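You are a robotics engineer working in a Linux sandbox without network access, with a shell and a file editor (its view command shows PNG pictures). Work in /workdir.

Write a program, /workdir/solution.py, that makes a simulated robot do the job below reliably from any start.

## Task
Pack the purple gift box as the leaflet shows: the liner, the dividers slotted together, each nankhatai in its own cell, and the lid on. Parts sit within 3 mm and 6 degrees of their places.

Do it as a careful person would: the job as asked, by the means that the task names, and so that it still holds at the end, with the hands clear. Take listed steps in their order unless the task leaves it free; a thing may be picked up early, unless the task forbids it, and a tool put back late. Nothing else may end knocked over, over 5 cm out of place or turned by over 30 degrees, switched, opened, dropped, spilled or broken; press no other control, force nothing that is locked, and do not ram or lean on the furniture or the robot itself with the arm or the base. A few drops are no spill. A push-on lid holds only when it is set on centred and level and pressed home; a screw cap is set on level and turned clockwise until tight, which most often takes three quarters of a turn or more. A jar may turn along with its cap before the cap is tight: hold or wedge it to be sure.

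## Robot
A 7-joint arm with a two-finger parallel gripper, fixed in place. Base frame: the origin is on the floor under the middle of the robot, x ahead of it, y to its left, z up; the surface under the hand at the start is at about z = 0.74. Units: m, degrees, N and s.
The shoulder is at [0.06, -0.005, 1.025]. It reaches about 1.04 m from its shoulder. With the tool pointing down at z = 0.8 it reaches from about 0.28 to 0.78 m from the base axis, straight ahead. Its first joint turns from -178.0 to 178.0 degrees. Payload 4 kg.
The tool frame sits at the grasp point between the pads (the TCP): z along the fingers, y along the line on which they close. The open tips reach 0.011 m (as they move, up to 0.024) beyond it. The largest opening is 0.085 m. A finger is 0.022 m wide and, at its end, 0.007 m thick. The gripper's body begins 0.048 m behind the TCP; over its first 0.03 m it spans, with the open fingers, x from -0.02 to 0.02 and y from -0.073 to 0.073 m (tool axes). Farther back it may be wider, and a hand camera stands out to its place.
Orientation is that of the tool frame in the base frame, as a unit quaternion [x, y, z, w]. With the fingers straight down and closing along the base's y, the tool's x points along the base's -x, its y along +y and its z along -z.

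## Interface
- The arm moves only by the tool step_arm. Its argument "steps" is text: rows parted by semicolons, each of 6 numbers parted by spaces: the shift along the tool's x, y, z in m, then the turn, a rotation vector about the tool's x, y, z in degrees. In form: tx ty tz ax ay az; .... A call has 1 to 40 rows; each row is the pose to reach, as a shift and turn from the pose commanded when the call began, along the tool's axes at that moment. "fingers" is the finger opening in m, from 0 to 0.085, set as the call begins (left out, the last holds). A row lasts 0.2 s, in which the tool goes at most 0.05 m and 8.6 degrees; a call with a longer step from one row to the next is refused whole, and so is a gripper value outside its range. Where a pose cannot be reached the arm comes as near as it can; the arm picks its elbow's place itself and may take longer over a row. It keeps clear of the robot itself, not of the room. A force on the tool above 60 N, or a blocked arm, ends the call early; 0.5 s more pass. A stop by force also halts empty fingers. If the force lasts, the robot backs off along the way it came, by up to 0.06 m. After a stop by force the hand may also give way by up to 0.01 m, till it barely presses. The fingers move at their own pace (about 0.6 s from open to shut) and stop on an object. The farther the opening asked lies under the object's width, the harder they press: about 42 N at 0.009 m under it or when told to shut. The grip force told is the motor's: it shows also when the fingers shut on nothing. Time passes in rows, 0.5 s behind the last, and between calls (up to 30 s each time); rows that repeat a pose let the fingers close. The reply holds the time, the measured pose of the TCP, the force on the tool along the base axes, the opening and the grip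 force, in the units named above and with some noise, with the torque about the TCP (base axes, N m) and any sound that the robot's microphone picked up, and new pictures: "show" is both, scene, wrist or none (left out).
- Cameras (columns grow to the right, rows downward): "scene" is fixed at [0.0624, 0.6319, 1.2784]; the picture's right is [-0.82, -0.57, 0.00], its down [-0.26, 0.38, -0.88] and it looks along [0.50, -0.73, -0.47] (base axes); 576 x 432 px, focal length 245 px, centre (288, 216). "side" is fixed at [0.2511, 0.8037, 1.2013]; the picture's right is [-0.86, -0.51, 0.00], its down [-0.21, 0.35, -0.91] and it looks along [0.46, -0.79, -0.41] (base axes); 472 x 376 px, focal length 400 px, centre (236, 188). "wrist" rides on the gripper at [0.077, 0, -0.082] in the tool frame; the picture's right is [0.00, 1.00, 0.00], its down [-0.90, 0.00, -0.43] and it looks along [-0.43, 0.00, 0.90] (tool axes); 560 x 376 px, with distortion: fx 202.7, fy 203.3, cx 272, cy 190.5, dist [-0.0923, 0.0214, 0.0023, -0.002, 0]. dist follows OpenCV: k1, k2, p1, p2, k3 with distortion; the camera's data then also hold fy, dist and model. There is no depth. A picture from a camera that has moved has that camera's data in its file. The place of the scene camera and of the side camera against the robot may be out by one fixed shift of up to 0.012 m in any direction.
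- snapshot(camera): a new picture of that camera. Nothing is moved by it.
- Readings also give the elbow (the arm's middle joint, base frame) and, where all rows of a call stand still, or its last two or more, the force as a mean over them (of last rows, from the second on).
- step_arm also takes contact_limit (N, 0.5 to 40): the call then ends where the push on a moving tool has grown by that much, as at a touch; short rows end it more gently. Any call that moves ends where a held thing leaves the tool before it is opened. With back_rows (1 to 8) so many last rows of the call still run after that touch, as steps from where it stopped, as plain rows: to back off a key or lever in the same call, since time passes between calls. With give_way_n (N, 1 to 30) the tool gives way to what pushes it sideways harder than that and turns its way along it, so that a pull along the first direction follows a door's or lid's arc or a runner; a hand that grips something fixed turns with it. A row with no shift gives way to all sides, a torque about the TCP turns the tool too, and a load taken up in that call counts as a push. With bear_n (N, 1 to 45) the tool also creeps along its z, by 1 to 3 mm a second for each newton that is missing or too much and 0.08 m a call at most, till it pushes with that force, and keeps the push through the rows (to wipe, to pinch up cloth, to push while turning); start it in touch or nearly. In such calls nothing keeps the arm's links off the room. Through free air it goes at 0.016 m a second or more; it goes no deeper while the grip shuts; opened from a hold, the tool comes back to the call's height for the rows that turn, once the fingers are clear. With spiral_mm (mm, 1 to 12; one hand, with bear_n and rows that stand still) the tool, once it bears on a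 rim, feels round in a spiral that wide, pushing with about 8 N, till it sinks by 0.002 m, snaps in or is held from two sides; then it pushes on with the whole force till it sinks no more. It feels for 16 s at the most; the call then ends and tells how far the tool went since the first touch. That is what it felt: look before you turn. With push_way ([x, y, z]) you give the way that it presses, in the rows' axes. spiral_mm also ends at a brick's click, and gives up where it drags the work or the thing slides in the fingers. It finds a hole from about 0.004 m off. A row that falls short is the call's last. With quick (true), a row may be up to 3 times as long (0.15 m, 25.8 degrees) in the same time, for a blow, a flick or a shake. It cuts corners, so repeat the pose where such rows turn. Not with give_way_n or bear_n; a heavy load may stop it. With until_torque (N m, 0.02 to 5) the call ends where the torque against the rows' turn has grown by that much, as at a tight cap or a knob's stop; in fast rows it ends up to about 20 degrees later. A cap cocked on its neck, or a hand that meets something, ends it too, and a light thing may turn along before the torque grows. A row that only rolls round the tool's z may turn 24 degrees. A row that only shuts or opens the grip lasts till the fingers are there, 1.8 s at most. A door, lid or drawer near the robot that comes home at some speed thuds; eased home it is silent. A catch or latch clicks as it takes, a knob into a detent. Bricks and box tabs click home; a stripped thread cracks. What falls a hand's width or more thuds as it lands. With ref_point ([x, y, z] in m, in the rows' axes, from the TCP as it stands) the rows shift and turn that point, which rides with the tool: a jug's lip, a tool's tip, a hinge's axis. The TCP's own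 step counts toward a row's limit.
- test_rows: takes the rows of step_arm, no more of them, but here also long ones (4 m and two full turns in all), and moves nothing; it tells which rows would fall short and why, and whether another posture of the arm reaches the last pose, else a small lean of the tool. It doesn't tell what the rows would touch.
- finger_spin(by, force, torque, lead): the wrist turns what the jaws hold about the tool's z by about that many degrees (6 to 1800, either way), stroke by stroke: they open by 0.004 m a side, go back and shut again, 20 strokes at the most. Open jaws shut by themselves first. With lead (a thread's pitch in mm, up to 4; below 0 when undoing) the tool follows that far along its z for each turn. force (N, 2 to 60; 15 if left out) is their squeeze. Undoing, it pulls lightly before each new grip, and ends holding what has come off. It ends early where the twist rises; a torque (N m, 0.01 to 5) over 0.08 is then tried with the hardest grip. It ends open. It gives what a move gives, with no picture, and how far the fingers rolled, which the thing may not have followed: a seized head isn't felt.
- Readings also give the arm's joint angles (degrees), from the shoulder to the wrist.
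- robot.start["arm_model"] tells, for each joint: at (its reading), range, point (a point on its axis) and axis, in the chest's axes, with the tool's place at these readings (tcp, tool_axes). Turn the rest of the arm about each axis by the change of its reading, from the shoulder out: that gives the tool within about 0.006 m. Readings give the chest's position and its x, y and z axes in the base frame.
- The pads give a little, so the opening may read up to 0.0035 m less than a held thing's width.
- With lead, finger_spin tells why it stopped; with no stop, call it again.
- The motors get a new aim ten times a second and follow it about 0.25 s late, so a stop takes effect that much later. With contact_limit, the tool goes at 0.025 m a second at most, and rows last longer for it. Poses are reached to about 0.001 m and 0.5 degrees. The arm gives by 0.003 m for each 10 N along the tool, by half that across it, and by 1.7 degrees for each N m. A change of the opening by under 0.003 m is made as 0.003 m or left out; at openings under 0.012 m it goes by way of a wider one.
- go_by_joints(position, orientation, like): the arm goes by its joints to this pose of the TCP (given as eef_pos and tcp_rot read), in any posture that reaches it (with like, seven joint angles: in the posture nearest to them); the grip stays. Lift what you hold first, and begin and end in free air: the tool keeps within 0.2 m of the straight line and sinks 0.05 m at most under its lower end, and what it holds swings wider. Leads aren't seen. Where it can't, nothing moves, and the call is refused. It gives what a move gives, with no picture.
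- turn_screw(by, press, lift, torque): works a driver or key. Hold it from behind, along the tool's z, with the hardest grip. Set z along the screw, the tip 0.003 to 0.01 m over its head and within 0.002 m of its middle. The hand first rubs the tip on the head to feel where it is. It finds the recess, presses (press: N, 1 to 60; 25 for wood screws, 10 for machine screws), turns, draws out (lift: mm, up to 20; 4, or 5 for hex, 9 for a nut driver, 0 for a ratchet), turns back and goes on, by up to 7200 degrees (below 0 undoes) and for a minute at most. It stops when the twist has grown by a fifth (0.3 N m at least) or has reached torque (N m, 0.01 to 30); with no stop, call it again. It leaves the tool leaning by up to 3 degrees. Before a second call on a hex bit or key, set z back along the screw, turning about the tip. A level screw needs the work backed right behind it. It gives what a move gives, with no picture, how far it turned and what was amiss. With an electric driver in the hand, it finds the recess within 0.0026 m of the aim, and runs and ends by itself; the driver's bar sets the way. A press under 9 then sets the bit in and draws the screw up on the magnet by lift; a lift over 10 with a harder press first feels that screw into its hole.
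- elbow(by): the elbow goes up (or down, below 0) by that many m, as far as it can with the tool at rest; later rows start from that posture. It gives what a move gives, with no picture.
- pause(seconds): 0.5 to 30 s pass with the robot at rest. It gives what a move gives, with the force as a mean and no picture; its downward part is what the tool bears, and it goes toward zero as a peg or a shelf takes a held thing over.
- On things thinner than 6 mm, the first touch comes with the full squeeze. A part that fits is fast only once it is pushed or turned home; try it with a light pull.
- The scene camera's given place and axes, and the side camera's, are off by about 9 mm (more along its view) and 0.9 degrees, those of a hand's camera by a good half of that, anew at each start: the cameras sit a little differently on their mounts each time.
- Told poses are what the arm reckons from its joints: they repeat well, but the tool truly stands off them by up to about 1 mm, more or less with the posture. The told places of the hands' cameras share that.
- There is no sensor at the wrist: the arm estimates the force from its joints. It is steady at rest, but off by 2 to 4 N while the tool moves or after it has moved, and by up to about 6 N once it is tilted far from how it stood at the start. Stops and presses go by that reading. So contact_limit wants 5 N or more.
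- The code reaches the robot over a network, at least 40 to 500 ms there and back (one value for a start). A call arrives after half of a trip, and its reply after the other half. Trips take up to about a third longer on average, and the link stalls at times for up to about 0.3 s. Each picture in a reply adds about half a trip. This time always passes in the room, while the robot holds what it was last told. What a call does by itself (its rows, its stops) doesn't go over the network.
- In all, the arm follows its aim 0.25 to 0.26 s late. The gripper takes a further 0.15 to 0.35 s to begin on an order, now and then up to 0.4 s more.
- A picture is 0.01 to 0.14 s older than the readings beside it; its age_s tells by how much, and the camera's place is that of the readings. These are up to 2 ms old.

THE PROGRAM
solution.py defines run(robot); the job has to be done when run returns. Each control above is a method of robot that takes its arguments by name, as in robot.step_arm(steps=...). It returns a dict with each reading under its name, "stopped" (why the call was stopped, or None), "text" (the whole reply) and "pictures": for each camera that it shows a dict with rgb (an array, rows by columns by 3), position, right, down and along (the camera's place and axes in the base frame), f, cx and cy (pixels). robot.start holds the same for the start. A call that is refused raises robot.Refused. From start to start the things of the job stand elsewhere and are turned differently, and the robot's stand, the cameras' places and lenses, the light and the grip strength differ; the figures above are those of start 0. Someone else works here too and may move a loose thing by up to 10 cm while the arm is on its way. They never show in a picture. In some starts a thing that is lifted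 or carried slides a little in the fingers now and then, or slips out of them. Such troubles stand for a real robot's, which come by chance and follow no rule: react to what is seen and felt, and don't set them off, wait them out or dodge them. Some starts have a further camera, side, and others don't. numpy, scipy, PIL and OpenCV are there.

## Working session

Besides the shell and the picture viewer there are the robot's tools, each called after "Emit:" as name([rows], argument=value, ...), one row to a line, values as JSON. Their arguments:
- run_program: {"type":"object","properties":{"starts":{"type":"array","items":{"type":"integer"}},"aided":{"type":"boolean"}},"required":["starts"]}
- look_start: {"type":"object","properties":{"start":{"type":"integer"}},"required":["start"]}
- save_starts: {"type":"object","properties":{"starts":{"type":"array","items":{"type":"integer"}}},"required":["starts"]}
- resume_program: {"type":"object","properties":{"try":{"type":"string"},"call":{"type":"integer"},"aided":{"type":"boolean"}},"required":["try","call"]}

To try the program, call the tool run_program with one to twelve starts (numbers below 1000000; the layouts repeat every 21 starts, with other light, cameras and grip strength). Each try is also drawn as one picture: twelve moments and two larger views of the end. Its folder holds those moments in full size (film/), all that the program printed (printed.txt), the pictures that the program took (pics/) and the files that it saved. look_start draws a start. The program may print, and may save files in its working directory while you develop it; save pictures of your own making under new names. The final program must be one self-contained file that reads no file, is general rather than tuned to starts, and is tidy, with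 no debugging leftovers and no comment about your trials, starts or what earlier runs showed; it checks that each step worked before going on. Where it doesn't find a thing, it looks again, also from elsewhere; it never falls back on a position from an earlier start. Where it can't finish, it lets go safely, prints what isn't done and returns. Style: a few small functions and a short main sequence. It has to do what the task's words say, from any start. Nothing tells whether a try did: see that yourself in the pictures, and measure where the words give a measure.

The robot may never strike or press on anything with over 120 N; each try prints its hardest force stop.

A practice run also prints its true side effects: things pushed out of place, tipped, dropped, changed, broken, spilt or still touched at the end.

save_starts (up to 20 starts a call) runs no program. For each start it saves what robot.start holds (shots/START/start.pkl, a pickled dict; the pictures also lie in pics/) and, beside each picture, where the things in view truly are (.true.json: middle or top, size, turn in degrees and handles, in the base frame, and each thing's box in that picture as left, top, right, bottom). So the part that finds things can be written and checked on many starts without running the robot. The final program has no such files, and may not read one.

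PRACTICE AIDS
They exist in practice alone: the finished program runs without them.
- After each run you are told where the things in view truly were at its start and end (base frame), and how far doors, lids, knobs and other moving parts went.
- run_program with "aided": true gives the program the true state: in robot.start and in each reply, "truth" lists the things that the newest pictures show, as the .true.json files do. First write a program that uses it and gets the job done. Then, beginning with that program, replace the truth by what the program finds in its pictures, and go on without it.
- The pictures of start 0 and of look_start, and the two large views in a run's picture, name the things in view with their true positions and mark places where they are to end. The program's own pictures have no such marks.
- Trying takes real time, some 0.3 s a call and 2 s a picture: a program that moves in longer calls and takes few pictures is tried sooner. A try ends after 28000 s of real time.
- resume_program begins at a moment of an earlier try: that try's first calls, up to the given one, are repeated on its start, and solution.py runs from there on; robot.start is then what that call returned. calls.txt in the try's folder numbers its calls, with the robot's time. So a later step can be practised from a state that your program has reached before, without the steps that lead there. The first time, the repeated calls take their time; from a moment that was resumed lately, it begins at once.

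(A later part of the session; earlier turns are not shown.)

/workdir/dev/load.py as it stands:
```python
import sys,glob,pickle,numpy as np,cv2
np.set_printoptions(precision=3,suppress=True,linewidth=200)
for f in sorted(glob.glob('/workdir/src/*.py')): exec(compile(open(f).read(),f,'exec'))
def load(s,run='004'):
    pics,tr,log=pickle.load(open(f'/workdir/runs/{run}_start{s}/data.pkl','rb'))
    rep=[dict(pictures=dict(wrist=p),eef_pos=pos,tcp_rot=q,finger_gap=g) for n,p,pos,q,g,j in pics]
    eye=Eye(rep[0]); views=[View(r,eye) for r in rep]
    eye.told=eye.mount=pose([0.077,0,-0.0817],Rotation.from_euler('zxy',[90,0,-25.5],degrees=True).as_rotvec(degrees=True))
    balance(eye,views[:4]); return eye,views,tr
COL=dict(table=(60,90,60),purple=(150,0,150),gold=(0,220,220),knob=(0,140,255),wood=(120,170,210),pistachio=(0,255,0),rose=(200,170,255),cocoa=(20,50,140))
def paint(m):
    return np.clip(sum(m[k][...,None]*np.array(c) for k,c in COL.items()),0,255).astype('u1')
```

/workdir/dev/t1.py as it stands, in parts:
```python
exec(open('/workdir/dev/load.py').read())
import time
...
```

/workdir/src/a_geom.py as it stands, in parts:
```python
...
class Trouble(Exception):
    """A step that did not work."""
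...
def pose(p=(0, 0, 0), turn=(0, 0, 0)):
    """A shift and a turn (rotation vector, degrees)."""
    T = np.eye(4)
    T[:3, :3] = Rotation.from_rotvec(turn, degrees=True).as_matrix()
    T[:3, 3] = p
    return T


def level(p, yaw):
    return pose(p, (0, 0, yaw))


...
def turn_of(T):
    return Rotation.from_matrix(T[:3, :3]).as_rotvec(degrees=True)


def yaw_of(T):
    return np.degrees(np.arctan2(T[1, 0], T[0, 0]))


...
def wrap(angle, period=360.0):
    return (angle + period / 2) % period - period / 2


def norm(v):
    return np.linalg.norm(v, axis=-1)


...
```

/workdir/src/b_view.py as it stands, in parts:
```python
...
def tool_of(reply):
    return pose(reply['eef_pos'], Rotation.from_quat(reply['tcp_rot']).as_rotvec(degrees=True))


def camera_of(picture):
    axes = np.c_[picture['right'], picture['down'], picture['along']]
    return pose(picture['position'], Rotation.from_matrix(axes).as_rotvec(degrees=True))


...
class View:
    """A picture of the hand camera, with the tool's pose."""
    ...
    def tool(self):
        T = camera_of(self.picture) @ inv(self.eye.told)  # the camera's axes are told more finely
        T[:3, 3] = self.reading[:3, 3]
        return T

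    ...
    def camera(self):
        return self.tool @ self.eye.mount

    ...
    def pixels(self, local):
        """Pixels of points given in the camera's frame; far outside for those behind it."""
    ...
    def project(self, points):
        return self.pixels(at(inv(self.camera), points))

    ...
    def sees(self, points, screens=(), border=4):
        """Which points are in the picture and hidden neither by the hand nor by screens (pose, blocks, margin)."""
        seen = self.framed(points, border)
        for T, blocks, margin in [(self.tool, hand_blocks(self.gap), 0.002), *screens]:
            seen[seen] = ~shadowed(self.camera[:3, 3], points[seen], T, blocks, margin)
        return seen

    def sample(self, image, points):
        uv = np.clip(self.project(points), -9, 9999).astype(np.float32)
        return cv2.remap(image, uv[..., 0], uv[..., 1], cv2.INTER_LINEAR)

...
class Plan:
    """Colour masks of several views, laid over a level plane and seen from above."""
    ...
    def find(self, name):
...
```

View /workdir/v/a.png

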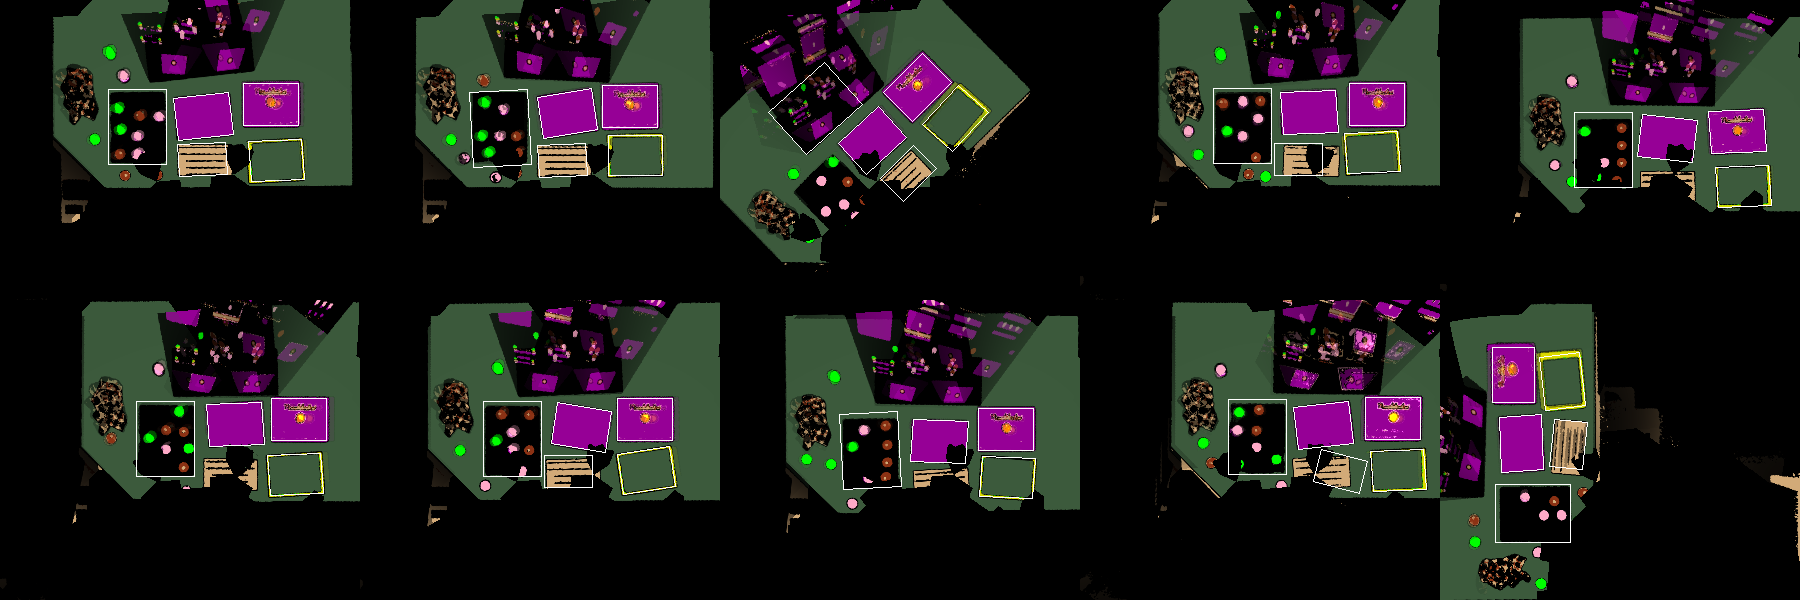

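```bash
cd /workdir; cat > src/c_edges.py <<'E'


# ---------------------------------------------------------------- fitting parts to their edges
GREEN, GREENISH, YELLOW, GOLD, WHITE = (0, 1, 0), (-0.6, 1, -0.4), (0.6, 0.4, -1), (1, 0, -0.5), (0, 0, 1)
PURPLE, LIGHT = (0.7, 0, 0.7), (0.3, 0.4, 0.3)


class Edge:
    """Points on a part's edge. The channel rises toward `across`; with a width, it is a bright strip.
    The edge counts only where the camera is on the side that `side` points to."""

    def __init__(self, points, along, across, channel, width=0.0, side=(0, 0, 0)):
        self.points = np.array(points, float).reshape(-1, 3)
        self.along, self.across, self.side = (np.broadcast_to(np.array(v, float), self.points.shape)
                                              for v in (along, across, side))
        self.channel, self.width = np.array(channel, np.float32), width


def outline(size, z, channel, inset=0.0, rise=1, side=0, width=0.0):
    """The four sides of a rectangle; rise and side are +1 for outward and -1 for inward."""
    edges = []
    for out in np.array([(1, 0, 0), (-1, 0, 0), (0, 1, 0), (0, -1, 0)]):
        along = np.cross(UP, out)
        reach, half = abs(out[:2]) @ size[:2] / 2 - inset, abs(along[:2]) @ size[:2] / 2 - inset - 0.007
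        points = out * reach + UP * z + np.outer(np.linspace(-half, half, int(half / 0.002)), along)
        edges.append(Edge(points, along, out * rise, channel, width, out * side))
    return edges


def find_edge(view, T, edge, window, screens):
    """Looks across an edge for it: the part's points that are in sight, where they show, the normals
    in the picture, and which of them were found."""
    world, R = at(T, edge.points), T[:3, :3]
    keep = np.sum((view.camera[:3, 3] - world) * (edge.side @ R.T), 1) >= 0.01 * norm(edge.side)
    keep[keep] = view.sees(world[keep], screens)
    if not keep.any():
        return None
    world = world[keep]
    uv = view.project(world)
    tangent = view.project(world + 1e-4 * edge.along[keep] @ R.T) - uv
    tangent /= norm(tangent)[:, None]
    normal = tangent[:, ::-1] * (1, -1)
    scale = np.sum((view.project(world + 1e-4 * edge.across[keep] @ R.T) - uv) * normal, 1) / 1e-4
    normal *= np.sign(scale)[:, None]
    half = np.maximum(abs(scale) * edge.width / 2, 0.9) * (edge.width > 0)
    steps = np.arange(-window, window + 0.01, 0.25)
    image = view.rgb @ edge.channel

    def slope(shift):
        s = np.arange(-window - 2, window + 2.01, 0.25) + shift[:, None]
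        grid = (uv[:, None, None] + s[..., None, None] * normal[:, None, None]
                + np.arange(-1, 2)[:, None] * tangent[:, None, None])
        profile = map_coordinates(image, [grid[..., 1], grid[..., 0]], order=1, mode='nearest').mean(2)
        return 4 * gaussian_filter1d(profile, 2, axis=1, order=1)[:, 8:-8]

    flanks = [slope(-half), -slope(half)] if edge.width else [slope(half)]
    score = np.min(flanks, 0) + 0.3 * np.mean(flanks, 0)
    peak = (score * (1 - 0.3 * (steps / window) ** 2)).argmax(1)
    rows, offset, found = np.arange(len(uv)), 0, True
    for flank in flanks:
        near = np.where(abs(np.arange(len(steps)) - peak[:, None]) <= 3, flank, -np.inf).argmax(1)
        i = np.clip(near, 1, len(steps) - 2)
        a, b, c = flank[rows, i - 1], flank[rows, i], flank[rows, i + 1]
        found = found & (b > 2.5) & (b >= a) & (b >= c)
        offset = offset + (steps[i] + np.clip(0.125 * (a - c) / np.minimum(a - 2 * b + c, -1e-6), -0.2, 0.2))
    return edge.points[keep], uv + normal * (offset / len(flanks))[:, None], normal, found


class Sighting:
    """All the edge points of a part that one view shows."""

    def __init__(self, view, T, edges, window, screens=()):
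        hits = [h for h in (find_edge(view, T, e, window, screens) for e in edges) if h]
        hits.append((np.zeros((0, 3)), np.zeros((0, 2)), np.zeros((0, 2)), np.zeros(0, bool)))
        points, uv, normal, found = (np.concatenate(column) for column in zip(*hits))
        self.view, self.expected = view, len(points)
        self.points, self.uv, self.normal = points[found], uv[found], normal[found]

    def errors(self, in_camera):
        return np.sum((self.view.pixels(at(in_camera, self.points)) - self.uv) * self.normal, 1)

    def share(self, T):
        """The share of the expected points that lie where this pose puts them."""
        return np.sum(abs(self.errors(inv(self.view.camera) @ T)) < 0.8) / max(self.expected, 12)


def nudge(x):
    """A pose from millimetres and degrees."""
    return pose(np.asarray(x[:3]) / 1000, x[3:6])


def solve(errors, x, slack, window):
    """Robust least squares of pixel errors, with x held near zero within its slack."""
    scale = max(0.25, window / 6)

    def cost(x):
        e = errors(x)
        return np.r_[np.sign(e) * np.sqrt(np.log1p((e / scale) ** 2)) * scale, x / slack]
    return least_squares(cost, x, x_scale=np.minimum(slack, 1), max_nfev=15).x


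FLAT = np.array([30, 30, 1e-3, 1e-3, 1e-3, 10])
STANDING = np.array([30, 30, 2, 0.3, 0.3, 10])
LOOSE = np.array([30, 30, 20, 10, 10, 10])


def fit(view, T, edges, slack=FLAT, screens=(), windows=(7, 4, 2, 1.5)):
    """The pose near T that best explains a part's edges, and the share of edge points that agree."""
    x, in_camera = np.zeros(6), inv(view.camera) @ T
    for window in windows:
        sighting = Sighting(view, T @ nudge(x), edges, window, screens)
        x = solve(lambda x: sighting.errors(in_camera @ nudge(x)), x, slack, window)
    return T @ nudge(x), sighting.share(T @ nudge(x))


def shell_edges(size):
    """The outline of a purple box or lid against the table."""
    return outline(size, size[2], GREENISH, side=-1) + outline(size, 0, GREEN, side=1)


BOX_EDGES = (shell_edges(BOX) + outline(BOX, BOX[2], PURPLE, inset=WALL, side=-1)
             + outline(BOX, BOX[2], PURPLE, rise=-1, side=1))
RIM_EDGES = outline(LINER, LINER[2], GOLD, inset=WALL / 2, width=WALL)
LINER_EDGES = (RIM_EDGES + outline(LINER, 0, YELLOW, rise=-1, side=1)
               + outline(LINER, 0, YELLOW, inset=WALL, side=-1))
E
cat > dev/t2.py <<'E'
exec(open('/workdir/dev/load.py').read())
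import time
def calib(eye,views,parts,free_mode=False):
    n=len(parts); x=np.zeros(8+3*n); slack=np.r_[30,30,30,3,3,3,3,10 if free_mode else 1e-3,[30,30,10]*n]
    tools=[v.tool for v in views]; d=[camera_of(v.picture)[:3,3]-(v.tool@eye.told)[:3,3] for v in views]
    P=lambda x,k: parts[k][0]@nudge([x[8+3*k],x[9+3*k],x[6],0,0,x[10+3*k]])
    for w in (12,8,5,3,2,1.5):
        eye.mount=eye.told@nudge(x)
        S=[[Sighting(v,P(x,k),parts[k][1],w) for k in range(n)] for v in views]
        def err(x):
            M=eye.told@nudge(x); Ps=[P(x,k) for k in range(n)]
            return np.concatenate([s.errors(inv(pose(d[i]*x[7])@tools[i]@M)@Ps[k]) for i in range(len(views)) for k,s in enumerate(S[i])])
        x=solve(err,x,slack,w)
    eye.mount=eye.told@nudge(x); e=err(x)
    return x,[P(x,k) for k in range(n)],np.median(abs(e)),np.mean(abs(e)<0.8)
if __name__=='__main__':
  out={}
  for s in range(21,31):
    eye,views,tr=load(s); t0=time.time()
    P=Plan(views[:4],(0.6,0.1),0.72,0.752,0.004); B,L,Ld=P.find('box'),P.find('liner'),P.find('lid')
    x,Ts,m,sh=calib(eye,views[4:10],[(B,BOX_EDGES)]); print(s,'box     ',x[:8],'%.3f %.2f'%(m,sh),'%.1fs'%(time.time()-t0))
    x,Ts,m,sh=calib(eye,views[4:10],[(B,BOX_EDGES),(L,LINER_EDGES)],True); print(s,'freemode',x[:8],'%.3f %.2f'%(m,sh))
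    x,Ts,m,sh=calib(eye,views[4:10],[(B,BOX_EDGES),(L,LINER_EDGES)]); print(s,'box+lin ',x[:8],'%.3f %.2f'%(m,sh),(Ts[0][:2,3]-tr[0]['centre'][:2])*1e3)
    out[s]=(eye.mount,Ts,Ld)
  pickle.dump(out,open('/workdir/dev/cal.pkl','wb'))
E
OMP_NUM_THREADS=1 python3 dev/t2.py
```

```text
21 box      [ 4.95   0.229  6.266 -0.238  0.039  0.39  -0.495  0.   ] 0.113 0.99 3.0s
21 freemode [ 4.997  0.403  6.157 -0.202  0.027  0.41  -0.414  0.216] 0.134 0.99
21 box+lin  [ 5.012  0.366  6.326 -0.203  0.027  0.402 -0.553  0.   ] 0.138 0.98 [ 0.344 -0.165]
22 box      [-5.381  0.961  6.845  0.213  0.367 -0.216 -0.376  0.   ] 0.096 0.99 2.9s
22 freemode [-5.24   0.936  6.782  0.204  0.338 -0.201 -0.322  0.087] 0.106 0.99
22 box+lin  [-5.241  0.94   6.832  0.205  0.339 -0.2   -0.372  0.   ] 0.108 0.99 [0.215 0.401]
23 box      [-0.881 -1.062  6.893 -0.017 -0.304 -0.497 -0.483  0.   ] 0.104 1.00 3.0s
23 freemode [-0.752 -1.005  6.758  0.012 -0.323 -0.493 -0.422  0.341] 0.110 0.99
23 box+lin  [-0.786 -0.972  6.987  0.012 -0.323 -0.499 -0.578  0.   ] 0.113 0.99 [-0.333 -0.258]
24 box      [ 3.295 -0.074  1.227 -0.319  0.401 -0.244 -0.62   0.   ] 0.105 0.99 3.0s
24 freemode [ 3.997 -0.179  1.012 -0.346  0.254 -0.266 -0.328  0.459] 0.128 0.97
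24 box+lin  [ 4.046 -0.163  1.137 -0.346  0.257 -0.241 -0.446  0.   ] 0.131 0.98 [ 0.127 -1.666]
25 box      [ 0.512 -4.856 -3.723 -0.104  0.002  0.138  0.462  0.   ] 0.095 0.99 3.2s
25 freemode [ 0.839 -4.632 -3.692 -0.048 -0.054  0.185  0.429  0.343] 0.110 0.99
25 box+lin  [ 0.747 -4.649 -3.675 -0.053 -0.046  0.139  0.432  0.   ] 0.111 0.99 [0.139 0.304]
26 box      [-7.364 -1.301  5.641  0.178 -0.182 -0.223  0.374  0.   ] 0.160 1.00 3.3s
26 freemode [-6.818 -1.287  5.176  0.152 -0.293 -0.224  0.738  0.838] 0.117 1.00
26 box+lin  [-6.91  -1.388  5.712  0.158 -0.273 -0.191  0.291  0.   ] 0.164 0.99 [0.862 0.456]
27 box      [-0.459 -1.451  4.302  0.258 -0.179  0.044 -0.095  0.   ] 0.096 1.00 3.3s
27 freemode [ 0.205 -1.391  4.227  0.28  -0.314  0.057 -0.076  0.493] 0.107 0.99
27 box+lin  [ 0.216 -1.359  4.315  0.285 -0.31   0.051 -0.102  0.   ] 0.115 0.99 [-0.26  -0.529]
28 box      [ 2.495 -3.551  1.27  -0.28   0.262  0.204 -0.444  0.   ] 0.077 0.99 3.3s
28 freemode [ 1.693 -3.554  0.933 -0.3    0.41   0.166 -0.214  0.427] 0.117 0.99
28 box+lin  [ 1.776 -3.595  1.305 -0.284  0.408  0.175 -0.566  0.   ] 0.120 0.98 [0.799 1.259]
29 box      [ 0.091  4.462 -0.738 -0.357 -0.228 -0.517 -0.346 -0.   ] 0.102 1.00 3.2s
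29 freemode [-0.007  4.735 -0.645 -0.286 -0.205 -0.519 -0.425 -0.044] 0.120 1.00
29 box+lin  [ 0.001  4.743 -0.667 -0.285 -0.205 -0.517 -0.408 -0.   ] 0.120 1.00 [0.403 0.077]
30 box      [-2.186  1.67   5.145  0.013  0.374  0.39  -0.036 -0.   ] 0.116 0.98 3.3s
30 freemode [-1.727  1.675  5.371  0.027  0.261  0.424 -0.229 -0.836] 0.141 0.99
30 box+lin  [-1.816  1.678  5.219  0.02   0.299  0.394 -0.081 -0.   ] 0.143 0.99 [0.133 0.375]
```

```bash
cd /workdir; cat > dev/t3.py <<'E'
exec(open('/workdir/dev/t2.py').read().split("if __name__")[0])
cal=pickle.load(open('/workdir/dev/cal.pkl','rb'))
ims=[]
for s in (22,26):
    eye,views,tr=load(s); eye.mount=cal[s][0]; v=views[2]
    K=7; im=cv2.resize(v.picture['rgb'][:,:,::-1],None,fx=K,fy=K,interpolation=cv2.INTER_CUBIC); im=(255*(im/255.)**0.6).astype('u1')
    for sg in (1,-1):
        for x in (-0.011,0.011):
            for y in (0,0.007):
                for z in np.arange(-0.026,0.0111,0.0037):
                    uv=(v.project(at(v.tool,[x,sg*(v.gap/2+y),z]))+0.5)*K-0.5; cv2.circle(im,tuple(uv.round().astype(int)),2,(0,0,255),-1)
    ims.append(np.hstack([im[225*K:330*K,120*K:230*K],im[225*K:330*K,320*K:430*K]]))
cv2.imwrite('v/a.png',np.vstack(ims)[::1])
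# lid
eye,views,tr=load(22); eye.mount=cal[22][0]
def rect(v,T,z,half=(0.13,0.10),st=0.0004):
    x,y=np.meshgrid(np.arange(-half[0],half[0],st),np.arange(half[1],-half[1],-st)); return v.sample(v.picture['rgb'],at(T,np.dstack([x,y,0*x+z])))[...,::-1]
E
python3 dev/t3.py
```

```text
(no output)
```

View /workdir/v/a.png

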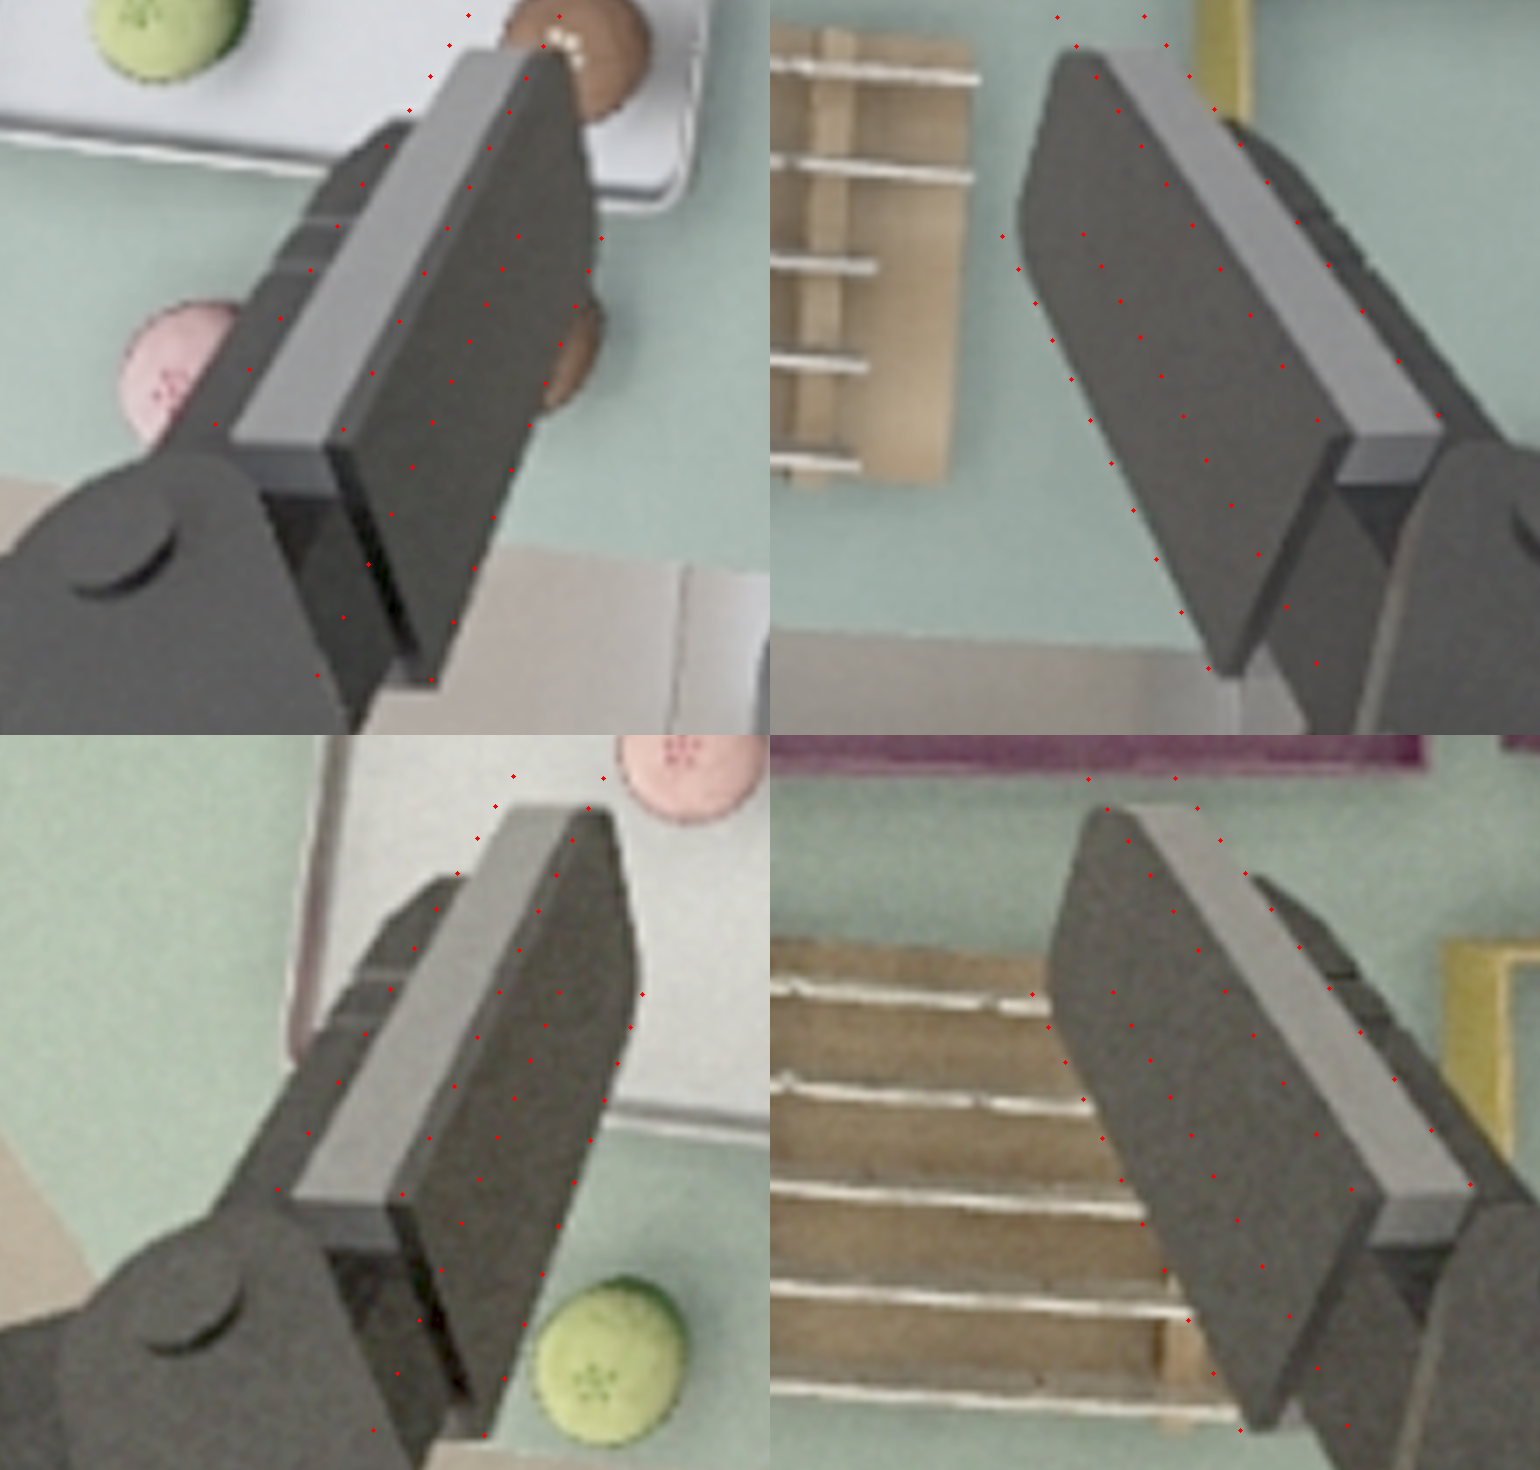

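```bash
cd /workdir; cat > dev/t4.py <<'E'
exec(open('/workdir/dev/t2.py').read().split("if __name__")[0])
cal=pickle.load(open('/workdir/dev/cal.pkl','rb'))
for s in (21,22,25,27,28):
    eye,views,tr=load(s); eye.mount=cal[s][0]; T0=cal[s][2].copy(); T0[2,3]=cal[s][1][0][2,3]
    x=np.zeros(8); V=views[4:10]
    def edges(x):
        sz=np.array([0.22,0.168,0.020])+x[3:6]/1000; 
        return [shell_edges(sz),outline(np.array([0.2,0.148])+x[6:8]/1000,sz[2],LIGHT,width=0.0012)]
    for w in (12,8,5,3,2,1.5):
        P=lambda x:T0@nudge([x[0],x[1],0,0,0,x[2]])
        S=[(v,k,Sighting(v,P(x),e,w)) for v in V for k,e in enumerate(edges(x)[:1 if w>5 else 2])]; x0=x.copy()
        def err(x):
            out=[]
            for v,k,sg in S:
                base=np.array([0.22,0.168,0.020])+x0[3:6]/1000; new=np.array([0.22,0.168,0.020])+x[3:6]/1000
                if k: base[:2]=np.array([0.2,0.148])+x0[6:8]/1000; new[:2]=np.array([0.2,0.148])+x[6:8]/1000
                out.append(sg.errors(inv(v.camera)@P(x)@np.diag([*(new/base),1])))
            return np.concatenate(out)
        x=solve(err,x,np.full(8,30.),w)
    print(s,P(x)[:3,3]*1000,yaw_of(P(x)),x[3:],np.median(abs(err(x))),np.mean(abs(err(x))<0.8))
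E
OMP_NUM_THREADS=1 python3 dev/t4.py
cat > src/d_arm.py <<'E'


# ---------------------------------------------------------------- the arm
HAND_LENGTH = 0.31   # from the wrist's centre to the TCP
REACH = 0.722        # from the shoulder to the wrist's centre, with the elbow still a little bent


class Arm:
    def __init__(self, robot):
        self.robot, self.reply = robot, robot.start
        self.aim = self.tool
        self.eye = Eye(robot.start)
        self.shoulder = np.array(robot.start['chest position']) + robot.start['arm_model']['point'][1]

    @property
    def tool(self):
        return tool_of(self.reply)

    @property
    def gap(self):
        return self.reply['finger_gap']

    def bearing(self, p):
        return np.degrees(np.arctan2(p[1] - self.shoulder[1], p[0] - self.shoulder[0]))

    def stretch(self, T):
        return norm(at(T, (0, 0, -HAND_LENGTH)) - self.shoulder)

    def reaches(self, *poses, reach=REACH):
        return all(0.3 < self.stretch(T) < reach and abs(self.split(T)[3]) < 135 for T in poses)

    def split(self, T):
        """A pose as wrist x and y, TCP height, heading from the wrist's bearing, and lean (rotation vector)."""
        wrist = at(T, (0, 0, -HAND_LENGTH))
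        axis = np.cross(-UP, T[:3, 2])
        lean = axis / max(norm(axis), 1e-9) * np.degrees(np.arccos(np.clip(-T[2, 2], -1, 1)))
        heading = yaw_of(pose(turn=-lean) @ T)
        return np.r_[wrist[:2], T[2, 3], wrap(heading - self.bearing(wrist)), at(level(np.zeros(3), -heading), lean)]

    def join(self, v):
        T = level(np.zeros(3), self.bearing(v) + v[3]) @ pose(turn=v[4:]) @ pose(turn=(180, 0, 0))
        T[:3, 3] = *(v[:2] + HAND_LENGTH * T[:2, 2]), v[2]
        return T

    def between(self, A, B, pace):
        """Row poses from A to B that stay within reach and never wind the wrist up."""
        a, b = self.split(A), self.split(B)
        for n in range(1, 400):
            poses = [A] + [self.join(a + (b - a) * (i + 1) / n) for i in range(n)]
            steps = [inv(P) @ Q for P, Q in zip(poses, poses[1:])]
            if all(norm(S[:3, 3]) <= pace * 1.001 and norm(turn_of(S)) <= min(8.2, 400 * pace) for S in steps):
                break
        return poses[1:]

    def step(self, poses, **options):
        """One call. Tells whether it ran to its end."""
        rows = [np.r_[S[:3, 3], turn_of(S)] for S in (inv(self.aim) @ T for T in poses)]
        self.reply = self.robot.step_arm(steps='; '.join(' '.join(f'{v:.6f}' for v in row) for row in rows), **options)
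        miss = inv(poses[-1]) @ self.tool
        done = not self.reply['stopped'] and norm(miss[:3, 3]) < 0.004 and norm(turn_of(miss)) < 2
        self.aim = poses[-1] @ pose(0.25 * miss[:3, 3], 0.25 * turn_of(miss)) if done else self.tool
        return done

    def attempt(self, *waypoints, pace=0.045, rest=1, show='none', **options):
        """Goes through the waypoints. Tells whether it got to the last."""
        poses = [self.aim]
        for T in waypoints:
            poses += self.between(poses[-1], T, pace)
        poses = poses[1:] + [poses[-1]] * rest
        while poses:
            batch, poses = poses[:30], poses[30:]
            if not self.step(batch, show='none' if poses else show, **options):
                return False
        return True

    def move(self, *waypoints, **options):
        if not self.attempt(*waypoints, **options):
            raise Trouble(f"the arm stopped short: {self.reply['stopped'] or 'out of reach'}")

    def look(self, *waypoints, **options):
        self.move(*(waypoints or [self.aim]), rest=2, show='wrist', **options)
        return View(self.reply, self.eye)

    def grip(self, opening):
        self.step([self.aim] * 5, fingers=opening)

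    def unfold(self, T):
        """Goes to T with the elbow up and the wrist in the middle of its range."""
        like = [-self.bearing(T[:3, 3]), 10, 0, 100, 0, 40, 0]
        self.reply = self.robot.go_by_joints(position=T[:3, 3].tolist(), like=like,
                                             orientation=Rotation.from_matrix(T[:3, :3]).as_quat().tolist())
        self.aim = self.tool
E
cat > dev/tail.py <<'E'


# ---- development only
import pickle as _pickle
class _Rec:
    def __init__(s, robot): s._r = robot; s.start = robot.start; s.Refused = robot.Refused; s.log = [('start', {}, s._slim(robot.start))]
    def _slim(s, o):
        d = {k: v for k, v in o.items() if k not in ('pictures',)}
        d['pictures'] = {c: {k: v for k, v in p.items() if k != 'rgb'} for c, p in o.get('pictures', {}).items()}
        return d
    def __getattr__(s, name):
        f = getattr(s._r, name)
        def g(**k):
            o = f(**k); s.log.append((name, k, s._slim(o))); return o
        return g
_run = run
_LINES = []
def print(*a):
    _LINES.append('[%d] ' % (len(_R.log) - 1) + ' '.join(str(x) for x in a))
def run(robot):
    global _R
    np.set_printoptions(precision=3, suppress=True, linewidth=200)
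    _R = _Rec(robot)
    try: _run(_R)
    except Exception:
        import traceback; _LINES.append(traceback.format_exc()); raise
    finally:
        _pickle.dump(_R.log, open('log.pkl', 'wb')); open('notes.txt', 'w').write('\n'.join(_LINES) + '\n')
E
cat > dev/build.sh <<'E'
#!/bin/bash
# build.sh [experiment file]: development build of solution.py
cd /workdir; cat src/*.py $1 dev/tail.py > solution.py; python3 -m py_compile solution.py
E
chmod +x dev/build.sh
```

```text
21 [ 770.144 -273.047  739.447] 90.03781262374476 [-0.17  -0.242  3.312  0.002  0.236] 0.10207560803427758 1.0
22 [ 766.517 -262.342  739.628] 91.51295380079661 [0.481 0.208 3.14  0.227 0.47 ] 0.09022967817915267 0.9913366336633663
25 [ 672.744 -372.735  740.432] 93.6246267038916 [-0.065 -0.094  3.196 -0.204  0.375] 0.10148877306445736 1.0
27 [ 720.281 -323.111  739.898] 90.11943826388077 [0.085 0.04  3.424 0.152 0.274] 0.10618859283014101 1.0
28 [ 675.203 -331.54   739.434] 90.02893449853597 [-2.355 -0.646  4.389 -1.177 -0.454] 0.12892259061480665 1.0
```

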